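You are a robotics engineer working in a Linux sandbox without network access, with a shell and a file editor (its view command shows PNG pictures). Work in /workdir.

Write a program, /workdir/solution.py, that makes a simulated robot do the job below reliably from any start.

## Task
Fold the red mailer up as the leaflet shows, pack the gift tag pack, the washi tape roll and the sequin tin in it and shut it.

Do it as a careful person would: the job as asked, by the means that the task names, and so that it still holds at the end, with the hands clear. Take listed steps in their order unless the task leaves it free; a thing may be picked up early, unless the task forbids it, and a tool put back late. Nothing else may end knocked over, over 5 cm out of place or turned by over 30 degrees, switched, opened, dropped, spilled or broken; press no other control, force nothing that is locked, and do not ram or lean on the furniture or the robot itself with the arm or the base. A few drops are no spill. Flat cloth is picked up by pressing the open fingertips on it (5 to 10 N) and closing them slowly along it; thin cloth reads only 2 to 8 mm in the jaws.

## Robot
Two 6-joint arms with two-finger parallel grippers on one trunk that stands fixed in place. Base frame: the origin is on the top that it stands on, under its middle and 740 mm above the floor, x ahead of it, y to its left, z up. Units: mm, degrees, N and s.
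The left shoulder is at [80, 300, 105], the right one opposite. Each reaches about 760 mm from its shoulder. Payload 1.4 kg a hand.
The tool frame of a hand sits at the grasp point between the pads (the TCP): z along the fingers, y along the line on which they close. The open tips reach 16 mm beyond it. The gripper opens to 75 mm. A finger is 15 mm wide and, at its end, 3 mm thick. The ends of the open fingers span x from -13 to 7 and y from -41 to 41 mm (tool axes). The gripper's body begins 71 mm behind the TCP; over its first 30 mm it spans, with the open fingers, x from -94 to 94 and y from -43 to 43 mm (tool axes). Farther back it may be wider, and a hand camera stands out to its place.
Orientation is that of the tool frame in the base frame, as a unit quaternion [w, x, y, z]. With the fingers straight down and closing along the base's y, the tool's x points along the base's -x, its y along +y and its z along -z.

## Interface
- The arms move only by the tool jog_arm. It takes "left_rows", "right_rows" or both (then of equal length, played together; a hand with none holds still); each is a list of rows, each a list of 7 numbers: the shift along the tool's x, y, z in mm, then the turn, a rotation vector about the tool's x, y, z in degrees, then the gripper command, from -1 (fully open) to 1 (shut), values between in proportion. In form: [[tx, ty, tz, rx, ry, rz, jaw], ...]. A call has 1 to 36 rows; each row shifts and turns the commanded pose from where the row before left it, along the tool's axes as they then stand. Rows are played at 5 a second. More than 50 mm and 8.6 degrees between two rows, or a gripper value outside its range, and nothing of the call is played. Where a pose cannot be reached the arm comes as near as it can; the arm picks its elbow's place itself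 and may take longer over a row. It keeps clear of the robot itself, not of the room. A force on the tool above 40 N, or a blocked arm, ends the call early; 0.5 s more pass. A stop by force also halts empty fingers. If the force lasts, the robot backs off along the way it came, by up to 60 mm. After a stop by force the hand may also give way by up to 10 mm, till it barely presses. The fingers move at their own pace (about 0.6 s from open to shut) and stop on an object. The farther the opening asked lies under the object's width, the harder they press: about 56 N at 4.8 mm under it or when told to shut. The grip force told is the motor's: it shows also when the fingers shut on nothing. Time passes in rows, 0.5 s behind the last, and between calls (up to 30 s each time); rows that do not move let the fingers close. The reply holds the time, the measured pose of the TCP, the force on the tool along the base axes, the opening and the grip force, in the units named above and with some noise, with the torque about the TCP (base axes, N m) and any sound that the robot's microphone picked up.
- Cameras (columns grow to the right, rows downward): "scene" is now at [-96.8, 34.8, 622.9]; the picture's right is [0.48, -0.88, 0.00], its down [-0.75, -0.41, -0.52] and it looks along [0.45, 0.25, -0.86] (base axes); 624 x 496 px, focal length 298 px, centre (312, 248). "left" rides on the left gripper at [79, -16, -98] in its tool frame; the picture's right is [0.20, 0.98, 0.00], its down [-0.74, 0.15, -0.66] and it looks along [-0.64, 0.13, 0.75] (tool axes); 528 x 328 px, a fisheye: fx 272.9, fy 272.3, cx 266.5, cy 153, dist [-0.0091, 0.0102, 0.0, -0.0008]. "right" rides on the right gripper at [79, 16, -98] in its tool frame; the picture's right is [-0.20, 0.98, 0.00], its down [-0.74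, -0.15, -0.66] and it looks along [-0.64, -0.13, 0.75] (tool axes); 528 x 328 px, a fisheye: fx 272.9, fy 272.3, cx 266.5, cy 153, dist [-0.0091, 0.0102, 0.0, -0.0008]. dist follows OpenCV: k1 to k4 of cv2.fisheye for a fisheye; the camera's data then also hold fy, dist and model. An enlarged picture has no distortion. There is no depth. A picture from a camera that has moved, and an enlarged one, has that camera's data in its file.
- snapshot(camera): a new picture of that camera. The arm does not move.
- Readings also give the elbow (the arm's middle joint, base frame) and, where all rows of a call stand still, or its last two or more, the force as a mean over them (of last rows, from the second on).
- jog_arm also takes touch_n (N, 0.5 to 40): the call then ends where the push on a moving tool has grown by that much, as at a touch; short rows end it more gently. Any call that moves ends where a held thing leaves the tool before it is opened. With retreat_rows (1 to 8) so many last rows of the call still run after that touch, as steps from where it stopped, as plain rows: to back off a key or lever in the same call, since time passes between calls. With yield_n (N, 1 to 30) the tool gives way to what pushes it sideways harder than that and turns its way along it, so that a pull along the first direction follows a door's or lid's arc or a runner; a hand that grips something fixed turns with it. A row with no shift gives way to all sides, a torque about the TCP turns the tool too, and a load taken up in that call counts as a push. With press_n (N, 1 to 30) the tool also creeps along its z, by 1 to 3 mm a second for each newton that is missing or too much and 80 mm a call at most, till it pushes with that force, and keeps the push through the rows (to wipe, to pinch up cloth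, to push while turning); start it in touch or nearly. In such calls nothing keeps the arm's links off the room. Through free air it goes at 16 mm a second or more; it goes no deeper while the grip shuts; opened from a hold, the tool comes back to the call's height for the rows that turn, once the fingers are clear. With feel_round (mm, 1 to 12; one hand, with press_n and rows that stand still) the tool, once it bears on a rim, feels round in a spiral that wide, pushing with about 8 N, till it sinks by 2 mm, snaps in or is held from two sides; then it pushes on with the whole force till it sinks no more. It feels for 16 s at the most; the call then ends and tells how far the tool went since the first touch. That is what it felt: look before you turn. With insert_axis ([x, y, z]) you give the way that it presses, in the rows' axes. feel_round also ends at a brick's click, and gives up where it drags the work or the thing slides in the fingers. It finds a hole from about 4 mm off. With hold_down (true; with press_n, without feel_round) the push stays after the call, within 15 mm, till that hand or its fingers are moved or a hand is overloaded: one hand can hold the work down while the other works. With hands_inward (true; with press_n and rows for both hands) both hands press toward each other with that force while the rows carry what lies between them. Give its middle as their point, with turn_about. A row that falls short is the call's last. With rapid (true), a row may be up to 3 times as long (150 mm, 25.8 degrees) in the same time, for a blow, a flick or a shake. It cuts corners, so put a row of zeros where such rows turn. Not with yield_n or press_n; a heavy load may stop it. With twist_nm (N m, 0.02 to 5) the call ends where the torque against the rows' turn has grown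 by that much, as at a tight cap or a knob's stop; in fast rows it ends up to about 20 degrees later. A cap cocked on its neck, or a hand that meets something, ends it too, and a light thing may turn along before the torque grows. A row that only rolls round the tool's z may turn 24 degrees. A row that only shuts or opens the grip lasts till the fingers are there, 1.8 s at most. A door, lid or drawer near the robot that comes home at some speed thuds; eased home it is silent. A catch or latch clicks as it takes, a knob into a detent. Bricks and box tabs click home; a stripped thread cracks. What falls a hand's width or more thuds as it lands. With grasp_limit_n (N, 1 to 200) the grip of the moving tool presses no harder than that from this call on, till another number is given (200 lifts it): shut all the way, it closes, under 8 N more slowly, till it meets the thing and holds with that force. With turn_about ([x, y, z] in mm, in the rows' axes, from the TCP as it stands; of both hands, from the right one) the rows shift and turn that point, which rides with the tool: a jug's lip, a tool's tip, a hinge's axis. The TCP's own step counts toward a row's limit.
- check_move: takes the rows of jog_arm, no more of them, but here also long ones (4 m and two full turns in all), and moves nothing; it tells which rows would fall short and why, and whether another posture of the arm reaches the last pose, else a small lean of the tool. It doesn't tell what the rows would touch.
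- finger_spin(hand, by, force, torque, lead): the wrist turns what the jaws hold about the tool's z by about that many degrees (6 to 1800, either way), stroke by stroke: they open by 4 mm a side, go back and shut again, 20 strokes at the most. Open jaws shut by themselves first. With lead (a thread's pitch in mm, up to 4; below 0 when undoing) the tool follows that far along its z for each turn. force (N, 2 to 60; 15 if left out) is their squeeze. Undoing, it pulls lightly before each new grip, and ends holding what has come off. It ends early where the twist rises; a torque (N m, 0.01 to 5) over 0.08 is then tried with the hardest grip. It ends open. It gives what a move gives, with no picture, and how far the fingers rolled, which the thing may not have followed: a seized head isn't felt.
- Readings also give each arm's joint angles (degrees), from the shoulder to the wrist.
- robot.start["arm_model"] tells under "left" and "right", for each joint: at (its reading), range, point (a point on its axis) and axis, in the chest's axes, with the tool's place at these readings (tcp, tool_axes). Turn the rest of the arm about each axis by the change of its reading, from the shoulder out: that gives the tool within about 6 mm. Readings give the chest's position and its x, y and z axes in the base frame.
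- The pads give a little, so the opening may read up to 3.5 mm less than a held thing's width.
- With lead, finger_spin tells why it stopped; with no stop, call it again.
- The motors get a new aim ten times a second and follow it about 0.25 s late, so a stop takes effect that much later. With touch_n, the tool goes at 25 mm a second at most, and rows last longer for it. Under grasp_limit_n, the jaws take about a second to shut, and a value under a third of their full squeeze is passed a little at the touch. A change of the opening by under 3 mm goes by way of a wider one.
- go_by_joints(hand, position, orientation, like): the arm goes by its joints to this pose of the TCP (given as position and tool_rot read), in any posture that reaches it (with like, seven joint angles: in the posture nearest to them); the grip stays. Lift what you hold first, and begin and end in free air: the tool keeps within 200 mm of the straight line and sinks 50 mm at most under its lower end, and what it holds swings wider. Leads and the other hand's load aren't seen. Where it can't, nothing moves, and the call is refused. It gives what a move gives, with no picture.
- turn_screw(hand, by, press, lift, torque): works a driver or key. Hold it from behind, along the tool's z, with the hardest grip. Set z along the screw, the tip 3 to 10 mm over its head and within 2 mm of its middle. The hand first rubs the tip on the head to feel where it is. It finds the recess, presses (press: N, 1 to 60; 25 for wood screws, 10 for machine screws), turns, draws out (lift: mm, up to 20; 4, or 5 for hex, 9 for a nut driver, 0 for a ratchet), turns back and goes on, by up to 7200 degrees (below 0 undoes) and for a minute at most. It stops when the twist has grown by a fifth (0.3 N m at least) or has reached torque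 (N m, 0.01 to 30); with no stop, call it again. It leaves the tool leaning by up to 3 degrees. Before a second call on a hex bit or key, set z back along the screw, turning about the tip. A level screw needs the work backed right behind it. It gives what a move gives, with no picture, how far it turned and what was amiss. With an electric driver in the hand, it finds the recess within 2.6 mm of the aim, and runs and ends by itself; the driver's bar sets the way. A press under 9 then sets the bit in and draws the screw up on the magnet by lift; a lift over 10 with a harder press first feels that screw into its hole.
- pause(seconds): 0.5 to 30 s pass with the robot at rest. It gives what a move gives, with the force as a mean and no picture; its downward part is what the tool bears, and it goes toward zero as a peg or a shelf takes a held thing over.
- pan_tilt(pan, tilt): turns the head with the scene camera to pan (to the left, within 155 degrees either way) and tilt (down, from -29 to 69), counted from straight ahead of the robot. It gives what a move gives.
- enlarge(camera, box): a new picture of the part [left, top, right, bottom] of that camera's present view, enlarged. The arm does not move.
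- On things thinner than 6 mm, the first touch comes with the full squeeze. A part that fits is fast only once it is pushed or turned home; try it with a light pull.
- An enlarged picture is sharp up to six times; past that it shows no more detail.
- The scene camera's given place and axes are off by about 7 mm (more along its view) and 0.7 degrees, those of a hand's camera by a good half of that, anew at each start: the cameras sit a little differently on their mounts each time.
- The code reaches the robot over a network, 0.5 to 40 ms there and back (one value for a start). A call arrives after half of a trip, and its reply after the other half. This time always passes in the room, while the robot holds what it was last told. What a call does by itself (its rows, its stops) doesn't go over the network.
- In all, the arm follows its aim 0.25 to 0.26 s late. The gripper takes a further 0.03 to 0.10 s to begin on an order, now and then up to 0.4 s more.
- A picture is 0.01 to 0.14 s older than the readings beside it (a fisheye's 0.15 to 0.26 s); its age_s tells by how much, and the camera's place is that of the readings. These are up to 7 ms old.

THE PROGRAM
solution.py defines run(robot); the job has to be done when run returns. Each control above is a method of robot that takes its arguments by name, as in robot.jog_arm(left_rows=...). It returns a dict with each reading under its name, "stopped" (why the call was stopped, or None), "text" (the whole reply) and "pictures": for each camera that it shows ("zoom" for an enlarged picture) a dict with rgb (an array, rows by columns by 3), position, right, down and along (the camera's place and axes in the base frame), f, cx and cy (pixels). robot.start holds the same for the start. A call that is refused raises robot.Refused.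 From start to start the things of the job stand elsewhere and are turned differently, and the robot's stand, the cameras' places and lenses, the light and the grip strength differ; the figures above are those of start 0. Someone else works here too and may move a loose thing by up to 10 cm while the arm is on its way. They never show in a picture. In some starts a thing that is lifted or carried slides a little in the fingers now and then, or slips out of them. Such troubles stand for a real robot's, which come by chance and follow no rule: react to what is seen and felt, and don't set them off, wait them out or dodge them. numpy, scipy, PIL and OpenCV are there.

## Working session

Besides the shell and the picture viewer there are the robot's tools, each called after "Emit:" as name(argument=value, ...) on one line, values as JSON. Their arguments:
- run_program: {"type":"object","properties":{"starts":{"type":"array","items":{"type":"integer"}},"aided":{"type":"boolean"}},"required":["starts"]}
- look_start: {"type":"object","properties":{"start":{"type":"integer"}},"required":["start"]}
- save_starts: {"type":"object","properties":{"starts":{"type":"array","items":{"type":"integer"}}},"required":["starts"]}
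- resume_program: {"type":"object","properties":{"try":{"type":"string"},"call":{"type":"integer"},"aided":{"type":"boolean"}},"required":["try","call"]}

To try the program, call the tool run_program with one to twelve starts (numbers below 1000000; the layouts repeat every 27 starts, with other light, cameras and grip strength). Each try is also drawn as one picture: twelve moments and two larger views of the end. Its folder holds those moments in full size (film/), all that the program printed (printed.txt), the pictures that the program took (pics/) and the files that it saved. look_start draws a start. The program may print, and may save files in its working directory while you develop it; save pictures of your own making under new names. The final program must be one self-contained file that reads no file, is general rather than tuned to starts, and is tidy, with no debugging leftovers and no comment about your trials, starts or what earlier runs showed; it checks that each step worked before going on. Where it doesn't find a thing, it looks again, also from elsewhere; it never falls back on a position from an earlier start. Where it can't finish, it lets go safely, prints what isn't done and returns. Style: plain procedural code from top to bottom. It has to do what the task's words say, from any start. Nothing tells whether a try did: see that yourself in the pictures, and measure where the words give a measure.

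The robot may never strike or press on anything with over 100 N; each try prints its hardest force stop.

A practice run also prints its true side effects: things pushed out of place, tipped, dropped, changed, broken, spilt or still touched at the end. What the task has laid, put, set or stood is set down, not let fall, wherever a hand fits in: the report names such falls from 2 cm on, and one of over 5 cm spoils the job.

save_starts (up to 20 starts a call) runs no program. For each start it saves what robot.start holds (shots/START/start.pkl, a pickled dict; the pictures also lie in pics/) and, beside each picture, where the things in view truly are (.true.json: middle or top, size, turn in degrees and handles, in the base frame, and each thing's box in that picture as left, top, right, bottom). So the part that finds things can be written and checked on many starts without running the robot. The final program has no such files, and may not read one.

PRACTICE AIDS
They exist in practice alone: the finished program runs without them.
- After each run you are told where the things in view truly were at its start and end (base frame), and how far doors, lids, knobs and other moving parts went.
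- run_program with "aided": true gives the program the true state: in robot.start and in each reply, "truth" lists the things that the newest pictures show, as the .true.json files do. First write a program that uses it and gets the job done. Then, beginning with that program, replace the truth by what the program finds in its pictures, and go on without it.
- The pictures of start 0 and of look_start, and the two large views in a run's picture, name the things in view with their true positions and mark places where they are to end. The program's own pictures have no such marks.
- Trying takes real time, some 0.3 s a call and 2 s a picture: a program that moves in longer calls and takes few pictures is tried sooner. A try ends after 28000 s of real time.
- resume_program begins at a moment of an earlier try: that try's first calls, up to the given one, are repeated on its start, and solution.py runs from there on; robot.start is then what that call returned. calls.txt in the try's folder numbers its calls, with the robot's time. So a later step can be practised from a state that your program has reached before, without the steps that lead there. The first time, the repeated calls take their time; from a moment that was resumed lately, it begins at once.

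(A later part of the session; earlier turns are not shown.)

View /tmp/pm.png

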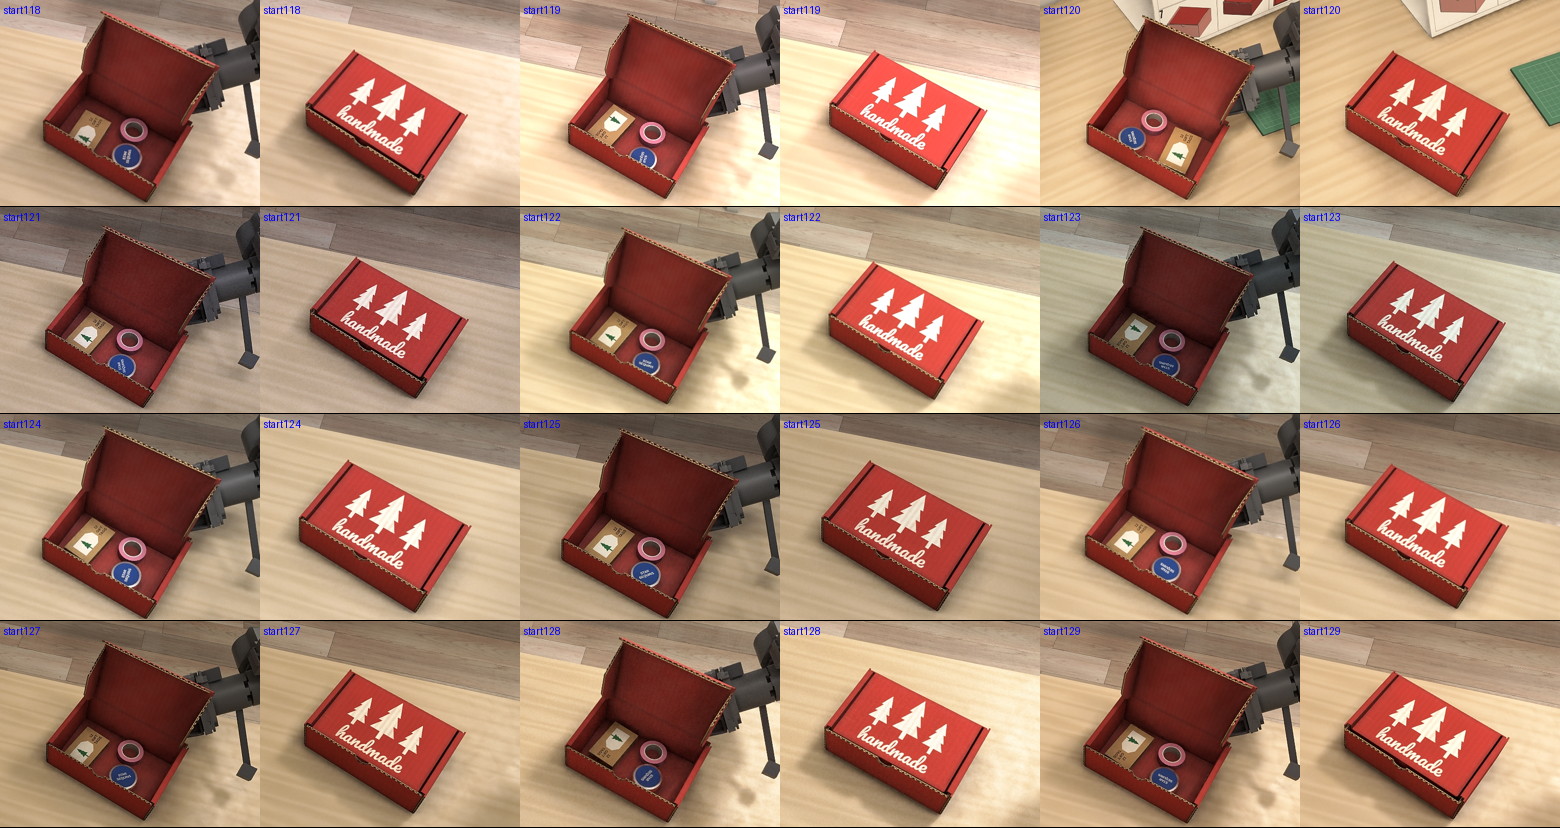

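Emit:
run_program(starts=[130,131,132,133,134,135,136,137,138,142,143,147], aided=false)

```text
start 130: the program ran to its end; ended at 942 s after 519 calls; force stops 0; side effects: none; picture: runs/099_start130/film.png
truly, at the start (base frame, mm): red mailer middle [305.0, 182.0, 2.0], turned 116.0 degrees; gift tag pack middle [425.0, 554.0, 14.0], turned -115.0 degrees; red mailer inside top [302.0, 180.0, 3.0], turned 116.0 degrees; washi tape roll middle [345.0, 596.0, 14.0], turned -118.0 degrees; sequin tin middle [265.0, 638.0, 14.0], turned -118.0 degrees; red mailer right inner wall middle [216.0, 363.0, 2.0], turned to 0.0 degrees (shut 90.0, open 0.0); small kit board middle [345.0, 596.0, 3.0], turned -118.0 degrees; red mailer right wall top middle [231.0, 332.0, 2.0], turned to 0.0 degrees (shut 90.0, open 0.0); red mailer right outer wall middle [247.0, 300.0, 2.0], turned to 0.0 degrees (shut 90.0, open 0.0); red mailer right front ear middle [334.0, 333.0, 2.0], turned to -0.0 degrees (shut 90.0, open 0.0); red mailer left inner wall middle [395.0, 1.0, 2.0], turned to 0.0 degrees (shut 90.0, open 0.0); red mailer right back ear middle [168.0, 251.0, 2.0], turned to 0.0 degrees (shut 90.0, open 0.0); red mailer left wall top middle [379.0, 33.0, 2.0], turned to 0.0 degrees (shut 90.0, open 0.0); red mailer left back ear middle [277.0, 31.0, 2.0], turned to 0.0 degrees (shut 90.0, open 0.0); mailer leaflet middle [-141.0, 314.0, 133.0], turned 86.0 degrees; red mailer right lid wing middle [88.0, 199.0, 2.0], turned to 0.0 degrees (shut 90.0, open 0.0)
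truly, at the end (base frame, mm): red mailer middle [267.0, -9.0, 2.0], turned -111.0 degrees; red mailer inside top [271.0, -11.0, 3.0], turned -111.0 degrees; red mailer right wall top middle [232.0, -98.0, 67.0], turned to 88.0 degrees (shut 90.0, open 0.0); red mailer right outer wall middle [231.0, -101.0, 34.0], turned to 89.6 degrees (shut 90.0, open 0.0); red mailer left front ear middle [267.0, 93.0, 35.0], turned to 89.5 degrees (shut 90.0, open 0.0); red mailer left wall top middle [302.0, 79.0, 67.0], turned to 88.6 degrees (shut 90.0, open 0.0); red mailer right inner wall middle [234.0, -94.0, 35.0], turned to 91.4 degrees (shut 90.0, open 0.0); red mailer right lid wing middle [236.0, -89.0, 40.0], turned to 92.8 degrees (shut 90.0, open 0.0); red mailer left outer wall middle [303.0, 82.0, 34.0], turned to 89.6 degrees (shut 90.0, open 0.0); red mailer left inner wall middle [300.0, 76.0, 35.0], turned to 90.7 degrees (shut 90.0, open 0.0); red mailer left lid wing middle [299.0, 70.0, 40.0], turned to 93.4 degrees (shut 90.0, open 0.0); red mailer right front ear middle [198.0, -84.0, 35.0], turned to 89.5 degrees (shut 90.0, open 0.0); red mailer back wall middle [324.0, -32.0, 34.0], turned to 91.2 degrees (shut 90.0, open 0.0); red mailer lid middle [267.0, -9.0, 64.0], turned to 90.9 degrees (shut 90.0, open 0.0); red mailer front wall middle [207.0, 14.0, 34.0], turned to 84.7 degrees (shut 90.0, open 0.0); red mailer tuck flap middle [212.0, 12.0, 33.0], turned to 88.6 degrees (shut 90.0, open 0.0)
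truly, parts that move: red mailer right inner wall turns from 90 (shut) to 0 (open) degrees: 0 at the start, 0 to 113 on the way, 91.4 at the end; red mailer right wall top turns from 90 (shut) to 0 (open) degrees: 0 at the start, 0 to 98.9 on the way, 88 at the end; red mailer right outer wall turns from 90 (shut) to 0 (open) degrees: 0 at the start, 0 to 90.5 on the way, 89.6 at the end; red mailer right front ear turns from 90 (shut) to 0 (open) degrees: -0 at the start, -0 to 162.3 on the way, 89.5 at the end; red mailer left inner wall turns from 90 (shut) to 0 (open) degrees: 0 at the start, 0 to 112.2 on the way, 90.7 at the end; red mailer right back ear turns from 90 (shut) to 0 (open) degrees: 0 at the start, -29.1 to 152.2 on the way, 89.6 at the end; red mailer left wall top turns from 90 (shut) to 0 (open) degrees: 0 at the start, 0 to 98.7 on the way, 88.6 at the end; red mailer left back ear turns from 90 (shut) to 0 (open) degrees: 0 at the start, -29.1 to 150 on the way, 89.6 at the end
The mailer is folded, packed and shut.

start 131: the program ran to its end; ended at 928 s after 529 calls; force stops 0; side effects: none; picture: runs/099_start131/film.png
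truly, at the start (base frame, mm): red mailer middle [293.0, 93.0, 2.0], turned 53.0 degrees; gift tag pack middle [212.0, 393.0, 14.0], turned 168.0 degrees; red mailer inside top [290.0, 96.0, 3.0], turned 53.0 degrees; washi tape roll middle [235.0, 480.0, 14.0], turned 165.0 degrees; sequin tin middle [258.0, 567.0, 14.0], turned 165.0 degrees; small kit board middle [235.0, 480.0, 3.0], turned 165.0 degrees; red mailer right lid wing middle [212.0, 295.0, 2.0], turned to 0.0 degrees (shut 90.0, open 0.0); red mailer left front ear middle [293.0, -60.0, 2.0], turned to -0.0 degrees (shut 90.0, open 0.0); red mailer tuck flap middle [74.0, 260.0, 2.0], turned to -0.0 degrees (shut 90.0, open 0.0); red mailer left inner wall middle [170.0, -68.0, 2.0], turned to 0.0 degrees (shut 90.0, open 0.0); red mailer right back ear middle [294.0, 247.0, 2.0], turned to 0.0 degrees (shut 90.0, open 0.0); red mailer left wall top middle [192.0, -39.0, 2.0], turned to 0.0 degrees (shut 90.0, open 0.0); red mailer front wall middle [368.0, 36.0, 2.0], turned to 0.0 degrees (shut 90.0, open 0.0); red mailer lid middle [145.0, 206.0, 2.0], turned to -0.0 degrees (shut 90.0, open 0.0); red mailer left outer wall middle [214.0, -11.0, 2.0], turned to 0.0 degrees (shut 90.0, open 0.0); red mailer right inner wall middle [416.0, 254.0, 2.0], turned to 0.0 degrees (shut 90.0, open 0.0)
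truly, at the end (base frame, mm): red mailer middle [264.0, -13.0, 2.0], turned -112.0 degrees; red mailer right wall top middle [227.0, -101.0, 67.0], turned to 83.4 degrees (shut 90.0, open 0.0); red mailer right outer wall middle [226.0, -104.0, 34.0], turned to 89.6 degrees (shut 90.0, open 0.0); small kit board middle [239.0, 484.0, 3.0], turned 166.0 degrees; red mailer left front ear middle [265.0, 89.0, 35.0], turned to 89.8 degrees (shut 90.0, open 0.0); red mailer right inner wall middle [229.0, -97.0, 35.0], turned to 95.9 degrees (shut 90.0, open 0.0); red mailer left wall top middle [300.0, 75.0, 67.0], turned to 85.8 degrees (shut 90.0, open 0.0); red mailer right lid wing middle [231.0, -93.0, 40.0], turned to 91.5 degrees (shut 90.0, open 0.0); red mailer left outer wall middle [301.0, 78.0, 34.0], turned to 89.6 degrees (shut 90.0, open 0.0); red mailer left inner wall middle [298.0, 72.0, 35.0], turned to 93.6 degrees (shut 90.0, open 0.0); red mailer right front ear middle [193.0, -87.0, 35.0], turned to 89.5 degrees (shut 90.0, open 0.0); red mailer left lid wing middle [296.0, 65.0, 40.0], turned to 94.9 degrees (shut 90.0, open 0.0); red mailer back wall middle [320.0, -36.0, 34.0], turned to 91.2 degrees (shut 90.0, open 0.0); red mailer lid middle [264.0, -13.0, 64.0], turned to 91.0 degrees (shut 90.0, open 0.0); red mailer front wall middle [204.0, 12.0, 34.0], turned to 84.0 degrees (shut 90.0, open 0.0); red mailer tuck flap middle [209.0, 10.0, 33.0], turned to 88.4 degrees (shut 90.0, open 0.0)
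truly, parts that move: red mailer right lid wing turns from 90 (shut) to 0 (open) degrees: 0 at the start, -0.8 to 160.9 on the way, 91.5 at the end; red mailer left front ear turns from 90 (shut) to 0 (open) degrees: -0 at the start, -0 to 167 on the way, 89.8 at the end; red mailer tuck flap turns from 90 (shut) to 0 (open) degrees: -0 at the start, -17.9 to 108.5 on the way, 88.4 at the end; red mailer left inner wall turns from 90 (shut) to 0 (open) degrees: 0 at the start, 0 to 109.6 on the way, 93.6 at the end; red mailer right back ear turns from 90 (shut) to 0 (open) degrees: 0 at the start, -28.3 to 152.7 on the way, 89.6 at the end; red mailer left wall top turns from 90 (shut) to 0 (open) degrees: 0 at the start, 0 to 98.6 on the way, 85.8 at the end; red mailer front wall turns from 90 (shut) to 0 (open) degrees: 0 at the start, 0 to 91.1 on the way, 84 at the end; red mailer lid turns from 90 (shut) to 0 (open) degrees: -0 at the start, -17.9 to 91.1 on the way, 91 at the end
The mailer is folded, packed and shut.

start 132: the program ran to its end; ended at 924 s after 509 calls; force stops 0; side effects: none; picture: runs/099_start132/film.png
truly, at the start (base frame, mm): red mailer middle [267.0, 164.0, 2.0], turned 66.0 degrees; gift tag pack middle [141.0, 684.0, 14.0], turned -7.0 degrees; red mailer inside top [263.0, 166.0, 3.0], turned 66.0 degrees; washi tape roll middle [125.0, 596.0, 14.0], turned -10.0 degrees; sequin tin middle [109.0, 507.0, 14.0], turned -10.0 degrees; red mailer right front ear middle [402.0, 237.0, 2.0], turned to -0.0 degrees (shut 90.0, open 0.0); red mailer right wall top middle [336.0, 316.0, 2.0], turned to 0.0 degrees (shut 90.0, open 0.0); red mailer right inner wall middle [350.0, 348.0, 2.0], turned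 to 0.0 degrees (shut 90.0, open 0.0); red mailer right outer wall middle [321.0, 283.0, 2.0], turned to 0.0 degrees (shut 90.0, open 0.0); red mailer right back ear middle [233.0, 314.0, 2.0], turned to 0.0 degrees (shut 90.0, open 0.0); red mailer front wall middle [352.0, 125.0, 2.0], turned to 0.0 degrees (shut 90.0, open 0.0); red mailer back wall middle [181.0, 203.0, 2.0], turned to -0.0 degrees (shut 90.0, open 0.0); red mailer right lid wing middle [142.0, 343.0, 2.0], turned to 0.0 degrees (shut 90.0, open 0.0); red mailer left front ear middle [300.0, 14.0, 2.0], turned to -0.0 degrees (shut 90.0, open 0.0); red mailer lid middle [97.0, 241.0, 2.0], turned to -0.0 degrees (shut 90.0, open 0.0); red mailer left outer wall middle [212.0, 45.0, 2.0], turned to 0.0 degrees (shut 90.0, open 0.0)
truly, at the end (base frame, mm): red mailer middle [274.0, -11.0, 2.0], turned -111.0 degrees; red mailer inside top [278.0, -13.0, 3.0], turned -111.0 degrees; red mailer right wall top middle [240.0, -100.0, 67.0], turned to 83.3 degrees (shut 90.0, open 0.0); red mailer right outer wall middle [239.0, -103.0, 34.0], turned to 89.6 degrees (shut 90.0, open 0.0); red mailer right inner wall middle [241.0, -97.0, 35.0], turned to 96.0 degrees (shut 90.0, open 0.0); red mailer right lid wing middle [244.0, -91.0, 40.0], turned to 93.2 degrees (shut 90.0, open 0.0); red mailer left front ear middle [275.0, 90.0, 34.0], turned to 89.5 degrees (shut 90.0, open 0.0); red mailer left wall top middle [308.0, 78.0, 67.0], turned to 83.5 degrees (shut 90.0, open 0.0); red mailer left outer wall middle [310.0, 81.0, 34.0], turned to 89.6 degrees (shut 90.0, open 0.0); red mailer right front ear middle [207.0, -87.0, 34.0], turned to 89.5 degrees (shut 90.0, open 0.0); red mailer left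 inner wall middle [307.0, 74.0, 35.0], turned to 95.9 degrees (shut 90.0, open 0.0); red mailer left lid wing middle [305.0, 68.0, 40.0], turned to 93.8 degrees (shut 90.0, open 0.0); red mailer back wall middle [331.0, -33.0, 34.0], turned to 91.2 degrees (shut 90.0, open 0.0); red mailer lid middle [274.0, -11.0, 64.0], turned to 91.0 degrees (shut 90.0, open 0.0); red mailer front wall middle [215.0, 12.0, 34.0], turned to 86.8 degrees (shut 90.0, open 0.0); red mailer tuck flap middle [219.0, 10.0, 33.0], turned to 88.6 degrees (shut 90.0, open 0.0)
truly, parts that move: red mailer right front ear turns from 90 (shut) to 0 (open) degrees: -0 at the start, -0 to 168.3 on the way, 89.5 at the end; red mailer right wall top turns from 90 (shut) to 0 (open) degrees: 0 at the start, 0 to 98 on the way, 83.3 at the end; red mailer right inner wall turns from 90 (shut) to 0 (open) degrees: 0 at the start, 0 to 112.5 on the way, 96 at the end; red mailer right outer wall turns from 90 (shut) to 0 (open) degrees: 0 at the start, 0 to 90.6 on the way, 89.6 at the end; red mailer right back ear turns from 90 (shut) to 0 (open) degrees: 0 at the start, -24.4 to 149.9 on the way, 89.6 at the end; red mailer front wall turns from 90 (shut) to 0 (open) degrees: 0 at the start, 0 to 90.8 on the way, 86.8 at the end; red mailer back wall turns from 90 (shut) to 0 (open) degrees: -0 at the start, -0.1 to 145.2 on the way, 91.2 at the end; red mailer right lid wing turns from 90 (shut) to 0 (open) degrees: 0 at the start, -0.6 to 160.7 on the way, 93.2 at the end
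The mailer is folded, packed and shut.

start 133: the program ran to its end; ended at 941 s after 518 calls; force stops 0; side effects: none; picture: runs/099_start133/film.png
truly, at the start (base frame, mm): red mailer middle [260.0, 184.0, 2.0], turned 114.0 degrees; gift tag pack middle [113.0, 477.0, 14.0], turned 167.0 degrees; red mailer inside top [257.0, 182.0, 3.0], turned 114.0 degrees; washi tape roll middle [137.0, 564.0, 14.0], turned 164.0 degrees; sequin tin middle [162.0, 651.0, 14.0], turned 164.0 degrees; red mailer front wall middle [346.0, 222.0, 2.0], turned to 0.0 degrees (shut 90.0, open 0.0); red mailer right front ear middle [295.0, 334.0, 2.0], turned to -0.0 degrees (shut 90.0, open 0.0); red mailer left front ear middle [395.0, 110.0, 2.0], turned to -0.0 degrees (shut 90.0, open 0.0); red mailer right outer wall middle [207.0, 304.0, 2.0], turned to 0.0 degrees (shut 90.0, open 0.0); red mailer right wall top middle [192.0, 336.0, 2.0], turned to 0.0 degrees (shut 90.0, open 0.0); red mailer right inner wall middle [178.0, 369.0, 2.0], turned to 0.0 degrees (shut 90.0, open 0.0); red mailer left outer wall middle [314.0, 64.0, 2.0], turned to 0.0 degrees (shut 90.0, open 0.0); red mailer back wall middle [174.0, 146.0, 2.0], turned to -0.0 degrees (shut 90.0, open 0.0); red mailer left wall top middle [328.0, 32.0, 2.0], turned to 0.0 degrees (shut 90.0, open 0.0); red mailer right back ear middle [126.0, 258.0, 2.0], turned to 0.0 degrees (shut 90.0, open 0.0); red mailer left inner wall middle [343.0, -1.0, 2.0], turned to 0.0 degrees (shut 90.0, open 0.0)
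truly, at the end (base frame, mm): red mailer middle [271.0, -8.0, 2.0], turned -112.0 degrees; red mailer inside top [275.0, -9.0, 3.0], turned -112.0 degrees; red mailer right wall top middle [236.0, -96.0, 67.0], turned to 83.9 degrees (shut 90.0, open 0.0); red mailer right outer wall middle [234.0, -99.0, 34.0], turned to 89.6 degrees (shut 90.0, open 0.0); red mailer right inner wall middle [237.0, -93.0, 35.0], turned to 95.4 degrees (shut 90.0, open 0.0); red mailer left front ear middle [273.0, 94.0, 35.0], turned to 89.5 degrees (shut 90.0, open 0.0); red mailer right lid wing middle [240.0, -88.0, 40.0], turned to 92.7 degrees (shut 90.0, open 0.0); red mailer left wall top middle [307.0, 80.0, 67.0], turned to 89.7 degrees (shut 90.0, open 0.0); red mailer left outer wall middle [308.0, 83.0, 34.0], turned to 89.6 degrees (shut 90.0, open 0.0); red mailer left inner wall middle [305.0, 77.0, 35.0], turned to 89.7 degrees (shut 90.0, open 0.0); red mailer right front ear middle [202.0, -83.0, 35.0], turned to 89.6 degrees (shut 90.0, open 0.0); red mailer left lid wing middle [304.0, 72.0, 40.0], turned to 92.3 degrees (shut 90.0, open 0.0); red mailer back wall middle [328.0, -31.0, 34.0], turned to 91.2 degrees (shut 90.0, open 0.0); red mailer lid middle [271.0, -8.0, 64.0], turned to 91.0 degrees (shut 90.0, open 0.0); red mailer front wall middle [212.0, 16.0, 34.0], turned to 85.2 degrees (shut 90.0, open 0.0); red mailer tuck flap middle [217.0, 14.0, 33.0], turned to 88.5 degrees (shut 90.0, open 0.0)
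truly, parts that move: red mailer front wall turns from 90 (shut) to 0 (open) degrees: 0 at the start, 0 to 90.8 on the way, 85.2 at the end; red mailer right front ear turns from 90 (shut) to 0 (open) degrees: -0 at the start, -0 to 166.5 on the way, 89.6 at the end; red mailer left front ear turns from 90 (shut) to 0 (open) degrees: -0 at the start, -0 to 164.3 on the way, 89.5 at the end; red mailer right outer wall turns from 90 (shut) to 0 (open) degrees: 0 at the start, 0 to 90.6 on the way, 89.6 at the end; red mailer right wall top turns from 90 (shut) to 0 (open) degrees: 0 at the start, 0 to 98.2 on the way, 83.9 at the end; red mailer right inner wall turns from 90 (shut) to 0 (open) degrees: 0 at the start, 0 to 110.1 on the way, 95.4 at the end; red mailer left outer wall turns from 90 (shut) to 0 (open) degrees: 0 at the start, 0 to 90.5 on the way, 89.6 at the end; red mailer back wall turns from 90 (shut) to 0 (open) degrees: -0 at the start, -0.1 to 145.6 on the way, 91.2 at the end
The mailer is folded, packed and shut.

start 134: the program ran to its end; ended at 967 s after 525 calls; force stops 0; side effects: none; picture: runs/099_start134/film.png
truly, at the start (base frame, mm): red mailer middle [212.0, 82.0, 2.0], turned 102.0 degrees; gift tag pack middle [173.0, 612.0, 14.0], turned -42.0 degrees; red mailer inside top [208.0, 81.0, 3.0], turned 102.0 degrees; washi tape roll middle [109.0, 549.0, 14.0], turned -45.0 degrees; sequin tin middle [45.0, 486.0, 14.0], turned -45.0 degrees; red mailer right front ear middle [276.0, 221.0, 2.0], turned to -0.0 degrees (shut 90.0, open 0.0); red mailer front wall middle [304.0, 102.0, 2.0], turned to 0.0 degrees (shut 90.0, open 0.0); red mailer right wall top middle [176.0, 245.0, 2.0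], turned to 0.0 degrees (shut 90.0, open 0.0); red mailer right inner wall middle [169.0, 280.0, 2.0], turned to 0.0 degrees (shut 90.0, open 0.0); red mailer right outer wall middle [184.0, 210.0, 2.0], turned to 0.0 degrees (shut 90.0, open 0.0); red mailer left inner wall middle [255.0, -115.0, 2.0], turned to 0.0 degrees (shut 90.0, open 0.0); red mailer left wall top middle [248.0, -81.0, 2.0], turned to 0.0 degrees (shut 90.0, open 0.0); red mailer left front ear middle [329.0, -18.0, 2.0], turned to -0.0 degrees (shut 90.0, open 0.0); red mailer left outer wall middle [240.0, -46.0, 2.0], turned to 0.0 degrees (shut 90.0, open 0.0); red mailer right back ear middle [95.0, 182.0, 2.0], turned to 0.0 degrees (shut 90.0, open 0.0); red mailer left back ear middle [147.0, -57.0, 2.0], turned to 0.0 degrees (shut 90.0, open 0.0)
truly, at the end (base frame, mm): red mailer middle [280.0, -12.0, 2.0], turned -112.0 degrees; red mailer inside top [283.0, -14.0, 3.0], turned -112.0 degrees; red mailer right wall top middle [244.0, -100.0, 67.0], turned to 82.5 degrees (shut 90.0, open 0.0); red mailer right outer wall middle [243.0, -103.0, 34.0], turned to 89.6 degrees (shut 90.0, open 0.0); red mailer right inner wall middle [245.0, -97.0, 35.0], turned to 96.8 degrees (shut 90.0, open 0.0); red mailer right lid wing middle [248.0, -92.0, 40.0], turned to 92.2 degrees (shut 90.0, open 0.0); red mailer left wall top middle [315.0, 76.0, 67.0], turned to 83.5 degrees (shut 90.0, open 0.0); red mailer left outer wall middle [317.0, 79.0, 34.0], turned to 89.6 degrees (shut 90.0, open 0.0); red mailer left inner wall middle [314.0, 73.0, 35.0], turned to 95.8 degrees (shut 90.0, open 0.0); red mailer right front ear middle [211.0, -87.0, 34.0], turned to 89.6 degrees (shut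 90.0, open 0.0); red mailer left lid wing middle [312.0, 67.0, 40.0], turned to 94.2 degrees (shut 90.0, open 0.0); red mailer back wall middle [336.0, -35.0, 34.0], turned to 91.2 degrees (shut 90.0, open 0.0); red mailer lid middle [280.0, -12.0, 64.0], turned to 90.9 degrees (shut 90.0, open 0.0); red mailer front wall middle [222.0, 11.0, 34.0], turned to 88.2 degrees (shut 90.0, open 0.0); red mailer tuck flap middle [225.0, 10.0, 33.0], turned to 88.6 degrees (shut 90.0, open 0.0); small kit board middle [108.0, 553.0, 3.0], turned -46.0 degrees
truly, parts that move: red mailer right front ear turns from 90 (shut) to 0 (open) degrees: -0 at the start, -0 to 168.7 on the way, 89.6 at the end; red mailer front wall turns from 90 (shut) to 0 (open) degrees: 0 at the start, 0 to 91.1 on the way, 88.2 at the end; red mailer right wall top turns from 90 (shut) to 0 (open) degrees: 0 at the start, 0 to 98.7 on the way, 82.5 at the end; red mailer right inner wall turns from 90 (shut) to 0 (open) degrees: 0 at the start, 0 to 112.9 on the way, 96.8 at the end; red mailer right outer wall turns from 90 (shut) to 0 (open) degrees: 0 at the start, 0 to 90.6 on the way, 89.6 at the end; red mailer left inner wall turns from 90 (shut) to 0 (open) degrees: 0 at the start, -0.1 to 109.7 on the way, 95.8 at the end; red mailer left wall top turns from 90 (shut) to 0 (open) degrees: 0 at the start, -0.1 to 98.7 on the way, 83.5 at the end; red mailer left front ear turns from 90 (shut) to 0 (open) degrees: -0 at the start, -0 to 166.2 on the way, 89.5 at the end
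The mailer is folded, packed and shut.

start 135: the program ran to its end; ended at 959 s after 526 calls; force stops 0; side effects: none; picture: runs/099_start135/film.png
truly, at the start (base frame, mm): red mailer middle [210.0, 154.0, 2.0], turned 111.0 degrees; gift tag pack middle [198.0, 640.0, 14.0], turned 37.0 degrees; red mailer inside top [206.0, 153.0, 3.0], turned 111.0 degrees; washi tape roll middle [248.0, 565.0, 14.0], turned 34.0 degrees; sequin tin middle [299.0, 491.0, 14.0], turned 34.0 degrees; red mailer right front ear middle [252.0, 302.0, 2.0], turned to -0.0 degrees (shut 90.0, open 0.0); red mailer front wall middle [297.0, 188.0, 2.0], turned to 0.0 degrees (shut 90.0, open 0.0); red mailer left front ear middle [340.0, 73.0, 2.0], turned to -0.0 degrees (shut 90.0, open 0.0); red mailer right outer wall middle [163.0, 276.0, 2.0], turned to 0.0 degrees (shut 90.0, open 0.0); red mailer right wall top middle [150.0, 310.0, 2.0], turned to 0.0 degrees (shut 90.0, open 0.0); red mailer right inner wall middle [137.0, 343.0, 2.0], turned to 0.0 degrees (shut 90.0, open 0.0); red mailer left inner wall middle [282.0, -35.0, 2.0], turned to 0.0 degrees (shut 90.0, open 0.0); red mailer left outer wall middle [257.0, 32.0, 2.0], turned to 0.0 degrees (shut 90.0, open 0.0); small kit board middle [248.0, 565.0, 3.0], turned 34.0 degrees; red mailer left wall top middle [269.0, -2.0, 2.0], turned to 0.0 degrees (shut 90.0, open 0.0); red mailer right back ear middle [79.0, 235.0, 2.0], turned to 0.0 degrees (shut 90.0, open 0.0)
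truly, at the end (base frame, mm): red mailer middle [271.0, -7.0, 2.0], turned -113.0 degrees; red mailer right wall top middle [234.0, -94.0, 67.0], turned to 78.8 degrees (shut 90.0, open 0.0); red mailer left front ear middle [274.0, 95.0, 35.0], turned to 89.6 degrees (shut 90.0, open 0.0); red mailer right outer wall middle [233.0, -97.0, 34.0], turned to 89.7 degrees (shut 90.0, open 0.0); red mailer left wall top middle [308.0, 81.0, 67.0], turned to 90.6 degrees (shut 90.0, open 0.0); red mailer right inner wall middle [236.0, -91.0, 36.0], turned to 100.4 degrees (shut 90.0, open 0.0); red mailer right lid wing middle [238.0, -86.0, 40.0], turned to 92.0 degrees (shut 90.0, open 0.0); red mailer left outer wall middle [309.0, 84.0, 34.0], turned to 89.6 degrees (shut 90.0, open 0.0); red mailer left inner wall middle [306.0, 78.0, 34.0], turned to 88.8 degrees (shut 90.0, open 0.0); red mailer left lid wing middle [305.0, 73.0, 40.0], turned to 92.0 degrees (shut 90.0, open 0.0); red mailer right front ear middle [200.0, -80.0, 35.0], turned to 89.6 degrees (shut 90.0, open 0.0); red mailer back wall middle [327.0, -30.0, 34.0], turned to 91.2 degrees (shut 90.0, open 0.0); small kit board middle [251.0, 568.0, 3.0], turned 33.0 degrees; red mailer lid middle [271.0, -7.0, 64.0], turned to 91.0 degrees (shut 90.0, open 0.0); red mailer front wall middle [211.0, 18.0, 34.0], turned to 84.5 degrees (shut 90.0, open 0.0); red mailer tuck flap middle [217.0, 16.0, 33.0], turned to 88.5 degrees (shut 90.0, open 0.0)
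truly, parts that move: red mailer right front ear turns from 90 (shut) to 0 (open) degrees: -0 at the start, -0 to 167.3 on the way, 89.6 at the end; red mailer front wall turns from 90 (shut) to 0 (open) degrees: 0 at the start, 0 to 91.5 on the way, 84.5 at the end; red mailer left front ear turns from 90 (shut) to 0 (open) degrees: -0 at the start, -0 to 168 on the way, 89.6 at the end; red mailer right outer wall turns from 90 (shut) to 0 (open) degrees: 0 at the start, 0 to 90.6 on the way, 89.7 at the end; red mailer right wall top turns from 90 (shut) to 0 (open) degrees: 0 at the start, 0 to 80.2 on the way, 78.8 at the end; red mailer right inner wall turns from 90 (shut) to 0 (open) degrees: 0 at the start, 0 to 111.7 on the way, 100.4 at the end; red mailer left inner wall turns from 90 (shut) to 0 (open) degrees: 0 at the start, 0 to 105.2 on the way, 88.8 at the end; red mailer left outer wall turns from 90 (shut) to 0 (open) degrees: 0 at the start, -0.1 to 90.4 on the way, 89.6 at the end
The mailer is folded, packed and shut.

start 136: the program ran to its end; ended at 1016 s after 553 calls; force stops 2, the hardest at 40 N; side effects: none; picture: runs/099_start136/film.png
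truly, at the start (base frame, mm): red mailer middle [278.0, 143.0, 2.0], turned 99.0 degrees; gift tag pack middle [236.0, 537.0, 14.0], turned -76.0 degrees; red mailer inside top [274.0, 142.0, 3.0], turned 99.0 degrees; washi tape roll middle [147.0, 520.0, 14.0], turned -79.0 degrees; sequin tin middle [59.0, 502.0, 14.0], turned -79.0 degrees; red mailer right front ear middle [350.0, 279.0, 2.0], turned to -0.0 degrees (shut 90.0, open 0.0); red mailer front wall middle [371.0, 158.0, 2.0], turned to 0.0 degrees (shut 90.0, open 0.0); red mailer right outer wall middle [257.0, 272.0, 2.0], turned to 0.0 degrees (shut 90.0, open 0.0); red mailer right wall top middle [251.0, 308.0, 2.0], turned to 0.0 degrees (shut 90.0, open 0.0); red mailer right inner wall middle [246.0, 343.0, 2.0], turned to 0.0 degrees (shut 90.0, open 0.0); red mailer right back ear middle [167.0, 249.0, 2.0], turned to 0.0 degrees (shut 90.0, open 0.0); red mailer left inner wall middle [311.0, -56.0, 2.0], turned to 0.0 degrees (shut 90.0, open 0.0); red mailer left front ear middle [389.0, 37.0, 2.0], turned to -0.0 degrees (shut 90.0, open 0.0); red mailer back wall middle [185.0, 128.0, 2.0], turned to -0.0 degrees (shut 90.0, open 0.0); red mailer left wall top middle [305.0, -22.0, 2.0], turned to 0.0 degrees (shut 90.0, open 0.0); red mailer left outer wall middle [299.0, 14.0, 2.0], turned to 0.0 degrees (shut 90.0, open 0.0)
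truly, at the end (base frame, mm): red mailer middle [260.0, -13.0, 2.0], turned -112.0 degrees; red mailer inside top [264.0, -14.0, 3.0], turned -112.0 degrees; red mailer right wall top middle [224.0, -101.0, 67.0], turned to 87.3 degrees (shut 90.0, open 0.0); red mailer right outer wall middle [223.0, -104.0, 34.0], turned to 89.6 degrees (shut 90.0, open 0.0); red mailer right inner wall middle [225.0, -97.0, 35.0], turned to 92.0 degrees (shut 90.0, open 0.0); red mailer left wall top middle [296.0, 76.0, 67.0], turned to 88.1 degrees (shut 90.0, open 0.0); red mailer right lid wing middle [228.0, -92.0, 40.0], turned to 92.7 degrees (shut 90.0, open 0.0); red mailer left outer wall middle [298.0, 79.0, 34.0], turned to 89.6 degrees (shut 90.0, open 0.0); red mailer left inner wall middle [295.0, 72.0, 35.0], turned to 91.2 degrees (shut 90.0, open 0.0); red mailer right front ear middle [192.0, -87.0, 33.0], turned to 89.6 degrees (shut 90.0, open 0.0); red mailer left lid wing middle [293.0, 66.0, 40.0], turned to 93.3 degrees (shut 90.0, open 0.0); red mailer back wall middle [317.0, -36.0, 34.0], turned to 91.2 degrees (shut 90.0, open 0.0); small kit board middle [150.0, 524.0, 3.0], turned -78.0 degrees; red mailer lid middle [260.0, -13.0, 64.0], turned to 91.0 degrees (shut 90.0, open 0.0); red mailer front wall middle [203.0, 11.0, 34.0], turned to 88.4 degrees (shut 90.0, open 0.0); red mailer tuck flap middle [206.0, 10.0, 33.0], turned to 88.6 degrees (shut 90.0, open 0.0)
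truly, parts that move: red mailer right front ear turns from 90 (shut) to 0 (open) degrees: -0 at the start, -0 to 164.9 on the way, 89.6 at the end; red mailer front wall turns from 90 (shut) to 0 (open) degrees: 0 at the start, 0 to 91 on the way, 88.4 at the end; red mailer right outer wall turns from 90 (shut) to 0 (open) degrees: 0 at the start, 0 to 90.6 on the way, 89.6 at the end; red mailer right wall top turns from 90 (shut) to 0 (open) degrees: 0 at the start, 0 to 98.9 on the way, 87.3 at the end; red mailer right inner wall turns from 90 (shut) to 0 (open) degrees: 0 at the start, 0 to 110.9 on the way, 92 at the end; red mailer right back ear turns from 90 (shut) to 0 (open) degrees: 0 at the start, -30 to 157.3 on the way, 89.6 at the end; red mailer left inner wall turns from 90 (shut) to 0 (open) degrees: 0 at the start, 0 to 111.6 on the way, 91.2 at the end; red mailer left front ear turns from 90 (shut) to 0 (open) degrees: -0 at the start, -0 to 166.7 on the way, 89.6 at the end
The mailer is folded, packed and shut.

start 137: the program ran to its end; ended at 1634 s after 828 calls; force stops 0; side effects: none; picture: runs/099_start137/film.png
truly, at the start (base frame, mm): red mailer middle [231.0, 154.0, 2.0], turned 89.0 degrees; gift tag pack middle [265.0, 661.0, 14.0], turned -44.0 degrees; red mailer inside top [227.0, 154.0, 3.0], turned 89.0 degrees; washi tape roll middle [199.0, 600.0, 14.0], turned -47.0 degrees; sequin tin middle [133.0, 538.0, 14.0], turned -47.0 degrees; red mailer right front ear middle [325.0, 275.0, 2.0], turned to -0.0 degrees (shut 90.0, open 0.0); red mailer front wall middle [325.0, 153.0, 2.0], turned to 0.0 degrees (shut 90.0, open 0.0); red mailer right outer wall middle [233.0, 285.0,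 2.0], turned to 0.0 degrees (shut 90.0, open 0.0); red mailer right wall top middle [233.0, 320.0, 2.0], turned to 0.0 degrees (shut 90.0, open 0.0); red mailer right inner wall middle [234.0, 356.0, 2.0], turned to 0.0 degrees (shut 90.0, open 0.0); red mailer right back ear middle [140.0, 277.0, 2.0], turned to 0.0 degrees (shut 90.0, open 0.0); red mailer left front ear middle [323.0, 30.0, 2.0], turned to -0.0 degrees (shut 90.0, open 0.0); red mailer back wall middle [137.0, 155.0, 2.0], turned to -0.0 degrees (shut 90.0, open 0.0); red mailer left inner wall middle [229.0, -49.0, 2.0], turned to 0.0 degrees (shut 90.0, open 0.0); red mailer left outer wall middle [230.0, 23.0, 2.0], turned to 0.0 degrees (shut 90.0, open 0.0); red mailer left wall top middle [230.0, -13.0, 2.0], turned to 0.0 degrees (shut 90.0, open 0.0)
truly, at the end (base frame, mm): red mailer middle [262.0, -9.0, 2.0], turned -122.0 degrees; washi tape roll middle [285.0, -37.0, 11.0], turned -144.0 degrees; red mailer right wall top middle [184.0, -133.0, 49.0], turned to 43.3 degrees (shut 90.0, open 0.0); red mailer right inner wall middle [200.0, -109.0, 65.0], turned to 69.7 degrees (shut 90.0, open 0.0); red mailer right back ear middle [239.0, -108.0, 32.0], turned to 87.4 degrees (shut 90.0, open 0.0); red mailer left front ear middle [281.0, 92.0, 36.0], turned to 89.8 degrees (shut 90.0, open 0.0); red mailer right outer wall middle [197.0, -113.0, 23.0], turned to 42.0 degrees (shut 90.0, open 0.0); red mailer left wall top middle [313.0, 72.0, 67.0], turned to 82.7 degrees (shut 90.0, open 0.0); red mailer right lid wing middle [217.0, -82.0, 40.0], turned to 91.8 degrees (shut 90.0, open 0.0); red mailer left outer wall middle [315.0, 75.0, 34.0], turned to 89.6 degrees (shut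 90.0, open 0.0); red mailer left inner wall middle [311.0, 69.0, 35.0], turned to 96.6 degrees (shut 90.0, open 0.0); red mailer right front ear middle [180.0, -69.0, 36.0], turned to 91.1 degrees (shut 90.0, open 0.0); red mailer back wall middle [314.0, -41.0, 34.0], turned to 91.2 degrees (shut 90.0, open 0.0); red mailer lid middle [263.0, -9.0, 64.0], turned to 91.0 degrees (shut 90.0, open 0.0); red mailer front wall middle [207.0, 26.0, 34.0], turned to 83.8 degrees (shut 90.0, open 0.0); red mailer tuck flap middle [212.0, 23.0, 33.0], turned to 88.5 degrees (shut 90.0, open 0.0)
truly, parts that move: red mailer right front ear turns from 90 (shut) to 0 (open) degrees: -0 at the start, -0 to 167.7 on the way, 91.1 at the end; red mailer front wall turns from 90 (shut) to 0 (open) degrees: 0 at the start, 0 to 91.5 on the way, 83.8 at the end; red mailer right outer wall turns from 90 (shut) to 0 (open) degrees: 0 at the start, 0 to 90.6 on the way, 42 at the end; red mailer right wall top turns from 90 (shut) to 0 (open) degrees: 0 at the start, 0 to 79.1 on the way, 43.3 at the end; red mailer right inner wall turns from 90 (shut) to 0 (open) degrees: 0 at the start, 0 to 122 on the way, 69.7 at the end; red mailer right back ear turns from 90 (shut) to 0 (open) degrees: 0 at the start, -27.9 to 134.9 on the way, 87.4 at the end; red mailer left front ear turns from 90 (shut) to 0 (open) degrees: -0 at the start, -0 to 163.5 on the way, 89.8 at the end; red mailer back wall turns from 90 (shut) to 0 (open) degrees: -0 at the start, -0.1 to 147.1 on the way, 91.2 at the end
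The mailer is folded, packed and shut.

start 138: the program ran to its end; ended at 945 s after 509 calls; force stops 0; side effects: none; picture: runs/099_start138/film.png
truly, at the start (base frame, mm): red mailer middle [182.0, 140.0, 2.0], turned 92.0 degrees; gift tag pack middle [15.0, 564.0, 14.0], turned 92.0 degrees; red mailer inside top [178.0, 140.0, 3.0], turned 92.0 degrees; washi tape roll middle [105.0, 562.0, 14.0], turned 89.0 degrees; sequin tin middle [195.0, 560.0, 14.0], turned 89.0 degrees; red mailer right front ear middle [270.0, 266.0, 2.0], turned to -0.0 degrees (shut 90.0, open 0.0); red mailer front wall middle [275.0, 144.0, 2.0], turned to 0.0 degrees (shut 90.0, open 0.0); red mailer right outer wall middle [177.0, 271.0, 2.0], turned to 0.0 degrees (shut 90.0, open 0.0); red mailer right wall top middle [176.0, 307.0, 2.0], turned to 0.0 degrees (shut 90.0, open 0.0); red mailer right inner wall middle [175.0, 342.0, 2.0], turned to 0.0 degrees (shut 90.0, open 0.0); red mailer left front ear middle [279.0, 21.0, 2.0], turned to -0.0 degrees (shut 90.0, open 0.0); red mailer right back ear middle [85.0, 260.0, 2.0], turned to 0.0 degrees (shut 90.0, open 0.0); red mailer left inner wall middle [189.0, -62.0, 2.0], turned to 0.0 degrees (shut 90.0, open 0.0); red mailer left wall top middle [187.0, -26.0, 2.0], turned to 0.0 degrees (shut 90.0, open 0.0); red mailer back wall middle [88.0, 137.0, 2.0], turned to -0.0 degrees (shut 90.0, open 0.0); red mailer left outer wall middle [186.0, 9.0, 2.0], turned to 0.0 degrees (shut 90.0, open 0.0)
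truly, at the end (base frame, mm): red mailer middle [279.0, -11.0, 2.0], turned -110.0 degrees; red mailer right wall top middle [247.0, -101.0, 67.0], turned to 83.0 degrees (shut 90.0, open 0.0); red mailer right outer wall middle [245.0, -104.0, 34.0], turned to 89.6 degrees (shut 90.0, open 0.0); red mailer right inner wall middle [248.0, -97.0, 35.0], turned to 96.3 degrees (shut 90.0, open 0.0); red mailer left front ear middle [276.0, 91.0, 35.0], turned to 89.5 degrees (shut 90.0, open 0.0); red mailer right lid wing middle [250.0, -92.0, 40.0], turned to 92.4 degrees (shut 90.0, open 0.0); red mailer left wall top middle [311.0, 78.0, 67.0], turned to 88.7 degrees (shut 90.0, open 0.0); red mailer left outer wall middle [313.0, 81.0, 34.0], turned to 89.6 degrees (shut 90.0, open 0.0); red mailer left inner wall middle [310.0, 75.0, 35.0], turned to 90.6 degrees (shut 90.0, open 0.0); red mailer right front ear middle [212.0, -88.0, 35.0], turned to 89.5 degrees (shut 90.0, open 0.0); red mailer left lid wing middle [308.0, 69.0, 40.0], turned to 93.7 degrees (shut 90.0, open 0.0); red mailer back wall middle [336.0, -32.0, 34.0], turned to 91.2 degrees (shut 90.0, open 0.0); red mailer lid middle [279.0, -11.0, 64.0], turned to 91.0 degrees (shut 90.0, open 0.0); red mailer front wall middle [218.0, 11.0, 34.0], turned to 84.3 degrees (shut 90.0, open 0.0); red mailer tuck flap middle [224.0, 9.0, 33.0], turned to 88.5 degrees (shut 90.0, open 0.0); small kit board middle [105.0, 566.0, 3.0], turned 88.0 degrees
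truly, parts that move: red mailer right front ear turns from 90 (shut) to 0 (open) degrees: -0 at the start, -0 to 168.4 on the way, 89.5 at the end; red mailer front wall turns from 90 (shut) to 0 (open) degrees: 0 at the start, 0 to 91 on the way, 84.3 at the end; red mailer right outer wall turns from 90 (shut) to 0 (open) degrees: 0 at the start, -0.2 to 90.6 on the way, 89.6 at the end; red mailer right wall top turns from 90 (shut) to 0 (open) degrees: 0 at the start, -0.1 to 98.7 on the way, 83 at the end; red mailer right inner wall turns from 90 (shut) to 0 (open) degrees: 0 at the start, 0 to 111.6 on the way, 96.3 at the end; red mailer left front ear turns from 90 (shut) to 0 (open) degrees: -0 at the start, -0 to 164.4 on the way, 89.5 at the end; red mailer right back ear turns from 90 (shut) to 0 (open) degrees: 0 at the start, -27.9 to 148.6 on the way, 89.6 at the end; red mailer left inner wall turns from 90 (shut) to 0 (open) degrees: 0 at the start, 0 to 108.2 on the way, 90.6 at the end
The mailer is folded, packed and shut.

start 142: the program ran to its end; ended at 555 s after 279 calls; force stops 0; side effects: none; picture: runs/099_start142/film.png
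truly, at the start (base frame, mm): red mailer middle [127.0, 131.0, 2.0], turned -86.0 degrees; gift tag pack middle [245.0, -294.0, 14.0], turned 92.0 degrees; red mailer inside top [131.0, 131.0, 3.0], turned -86.0 degrees; washi tape roll middle [335.0, -295.0, 14.0], turned 89.0 degrees; sequin tin middle [425.0, -296.0, 14.0], turned 89.0 degrees; small kit board middle [335.0, -295.0, 3.0], turned 89.0 degrees; red mailer left lid wing middle [306.0, 255.0, 2.0], turned to 0.0 degrees (shut 90.0, open 0.0); red mailer tuck flap middle [401.0, 150.0, 2.0], turned to -0.0 degrees (shut 90.0, open 0.0); red mailer lid middle [313.0, 144.0, 2.0], turned to -0.0 degrees (shut 90.0, open 0.0); red mailer left back ear middle [211.0, 260.0, 2.0], turned to 0.0 degrees (shut 90.0, open 0.0); mailer leaflet middle [573.0, 134.0, 133.0], turned -99.0 degrees; red mailer back wall middle [221.0, 138.0, 2.0], turned to -0.0 degrees (shut 90.0, open 0.0); red mailer right lid wing middle [321.0, 33.0, 2.0], turned to 0.0 degrees (shut 90.0, open 0.0); red mailer left outer wall middle [118.0, 262.0, 2.0], turned to 0.0 degrees (shut 90.0, open 0.0); red mailer left wall top middle [115.0, 298.0, 2.0], turned to 0.0 degrees (shut 90.0, open 0.0); red mailer left inner wall middle [113.0, 333.0, 2.0], turned to 0.0 degrees (shut 90.0, open 0.0)
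truly, at the end (base frame, mm): red mailer middle [270.0, -5.0, 2.0], turned -89.0 degrees; gift tag pack middle [243.0, -305.0, 14.0], turned 94.0 degrees; red mailer inside top [274.0, -5.0, 3.0], turned -89.0 degrees; washi tape roll middle [333.0, -303.0, 14.0], turned 91.0 degrees; sequin tin middle [423.0, -301.0, 14.0], turned 92.0 degrees; small kit board middle [333.0, -303.0, 3.0], turned 92.0 degrees; red mailer right inner wall middle [273.0, -207.0, 2.0], turned to 0.3 degrees (shut 90.0, open 0.0); red mailer left inner wall middle [267.0, 197.0, 2.0], turned to -0.0 degrees (shut 90.0, open 0.0); red mailer right wall top middle [273.0, -172.0, 2.0], turned to 0.3 degrees (shut 90.0, open 0.0); red mailer left wall top middle [267.0, 162.0, 2.0], turned to -0.0 degrees (shut 90.0, open 0.0); red mailer right outer wall middle [272.0, -136.0, 2.0], turned to 0.3 degrees (shut 90.0, open 0.0); red mailer left outer wall middle [268.0, 126.0, 2.0], turned to 0.2 degrees (shut 90.0, open 0.0); red mailer left lid wing middle [368.0, 108.0, 121.0], turned to 1.4 degrees (shut 90.0, open 0.0); red mailer right lid wing middle [372.0, -115.0, 121.0], turned to 0.2 degrees (shut 90.0, open 0.0); red mailer right front ear middle [190.0, -129.0, 25.0], turned to 0.1 degrees (shut 90.0, open 0.0); red mailer right back ear middle [349.0, -125.0, 30.0], turned to -15.7 degrees (shut 90.0, open 0.0)
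truly, parts that move: red mailer left lid wing turns from 90 (shut) to 0 (open) degrees: 0 at the start, -1.8 to 1.4 on the way, 1.4 at the end; red mailer tuck flap turns from 90 (shut) to 0 (open) degrees: -0 at the start, -18 to 43.9 on the way, -2.6 at the end; red mailer lid turns from 90 (shut) to 0 (open) degrees: -0 at the start, -20.7 to 11.2 on the way, -7.8 at the end; red mailer left back ear turns from 90 (shut) to 0 (open) degrees: 0 at the start, -36.8 to 165.2 on the way, 97.4 at the end; red mailer back wall turns from 90 (shut) to 0 (open) degrees: -0 at the start, -0.3 to 149.1 on the way, 75.6 at the end; red mailer right lid wing turns from 90 (shut) to 0 (open) degrees: 0 at the start, 0 to 0.2 on the way, 0.2 at the end; red mailer left outer wall turns from 90 (shut) to 0 (open) degrees: 0 at the start, 0 to 0.8 on the way, 0.2 at the end; red mailer left wall top turns from 90 (shut) to 0 (open) degrees: 0 at the start, 0 to 0 on the way, -0 at the end
Could not fold a back ear in. Not done: turn the ears in, lock the side walls, pack the three things, fold the lid wings, fold the tuck flap, shut the lid

start 143: the program ran to its end; ended at 1136 s after 622 calls; force stops 1, the hardest at 40 N; side effects: none; picture: runs/099_start143/film.png
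truly, at the start (base frame, mm): red mailer middle [148.0, 90.0, 2.0], turned -77.0 degrees; gift tag pack middle [390.0, -248.0, 14.0], turned -66.0 degrees; red mailer inside top [152.0, 91.0, 3.0], turned -77.0 degrees; washi tape roll middle [306.0, -280.0, 14.0], turned -69.0 degrees; sequin tin middle [222.0, -312.0, 14.0], turned -69.0 degrees; small kit board middle [306.0, -280.0, 3.0], turned -69.0 degrees; red mailer left lid wing middle [306.0, 240.0, 2.0], turned to 0.0 degrees (shut 90.0, open 0.0); red mailer tuck flap middle [417.0, 152.0, 2.0], turned to -0.0 degrees (shut 90.0, open 0.0); red mailer lid middle [330.0, 132.0, 2.0], turned to -0.0 degrees (shut 90.0, open 0.0); red mailer left back ear middle [211.0, 230.0, 2.0], turned to 0.0 degrees (shut 90.0, open 0.0); mailer leaflet middle [568.0, 105.0, 133.0], turned -105.0 degrees; red mailer back wall middle [240.0, 111.0, 2.0], turned to -0.0 degrees (shut 90.0, open 0.0); red mailer right lid wing middle [356.0, 24.0, 2.0], turned to 0.0 degrees (shut 90.0, open 0.0); red mailer right inner wall middle [194.0, -107.0, 2.0], turned to 0.0 degrees (shut 90.0, open 0.0); red mailer left outer wall middle [119.0, 218.0, 2.0], turned to 0.0 degrees (shut 90.0, open 0.0); red mailer left wall top middle [111.0, 253.0, 2.0], turned to 0.0 degrees (shut 90.0, open 0.0)
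truly, at the end (base frame, mm): red mailer middle [262.0, -12.0, 2.0], turned -111.0 degrees; red mailer inside top [266.0, -13.0, 3.0], turned -111.0 degrees; small kit board middle [314.0, -292.0, 3.0], turned -73.0 degrees; red mailer right wall top middle [227.0, -101.0, 67.0], turned to 84.4 degrees (shut 90.0, open 0.0); red mailer left wall top middle [297.0, 77.0, 67.0], turned to 85.4 degrees (shut 90.0, open 0.0); red mailer right outer wall middle [226.0, -104.0, 34.0], turned to 89.6 degrees (shut 90.0, open 0.0); red mailer right inner wall middle [229.0, -97.0, 35.0], turned to 94.9 degrees (shut 90.0, open 0.0); red mailer right lid wing middle [230.0, -93.0, 42.0], turned to 90.7 degrees (shut 90.0, open 0.0); red mailer left outer wall middle [298.0, 80.0, 34.0], turned to 89.6 degrees (shut 90.0, open 0.0); red mailer left inner wall middle [296.0, 73.0, 35.0], turned to 93.9 degrees (shut 90.0, open 0.0); red mailer left lid wing middle [293.0, 68.0, 42.0], turned to 93.9 degrees (shut 90.0, open 0.0); red mailer right front ear middle [195.0, -88.0, 33.0], turned to 89.5 degrees (shut 90.0, open 0.0); red mailer back wall middle [319.0, -34.0, 34.0], turned to 91.2 degrees (shut 90.0, open 0.0); red mailer lid middle [262.0, -12.0, 66.0], turned to 89.5 degrees (shut 90.0, open 0.0); red mailer tuck flap middle [207.0, 10.0, 36.0], turned to 90.2 degrees (shut 90.0, open 0.0); red mailer front wall middle [205.0, 11.0, 34.0], turned to 89.1 degrees (shut 90.0, open 0.0)
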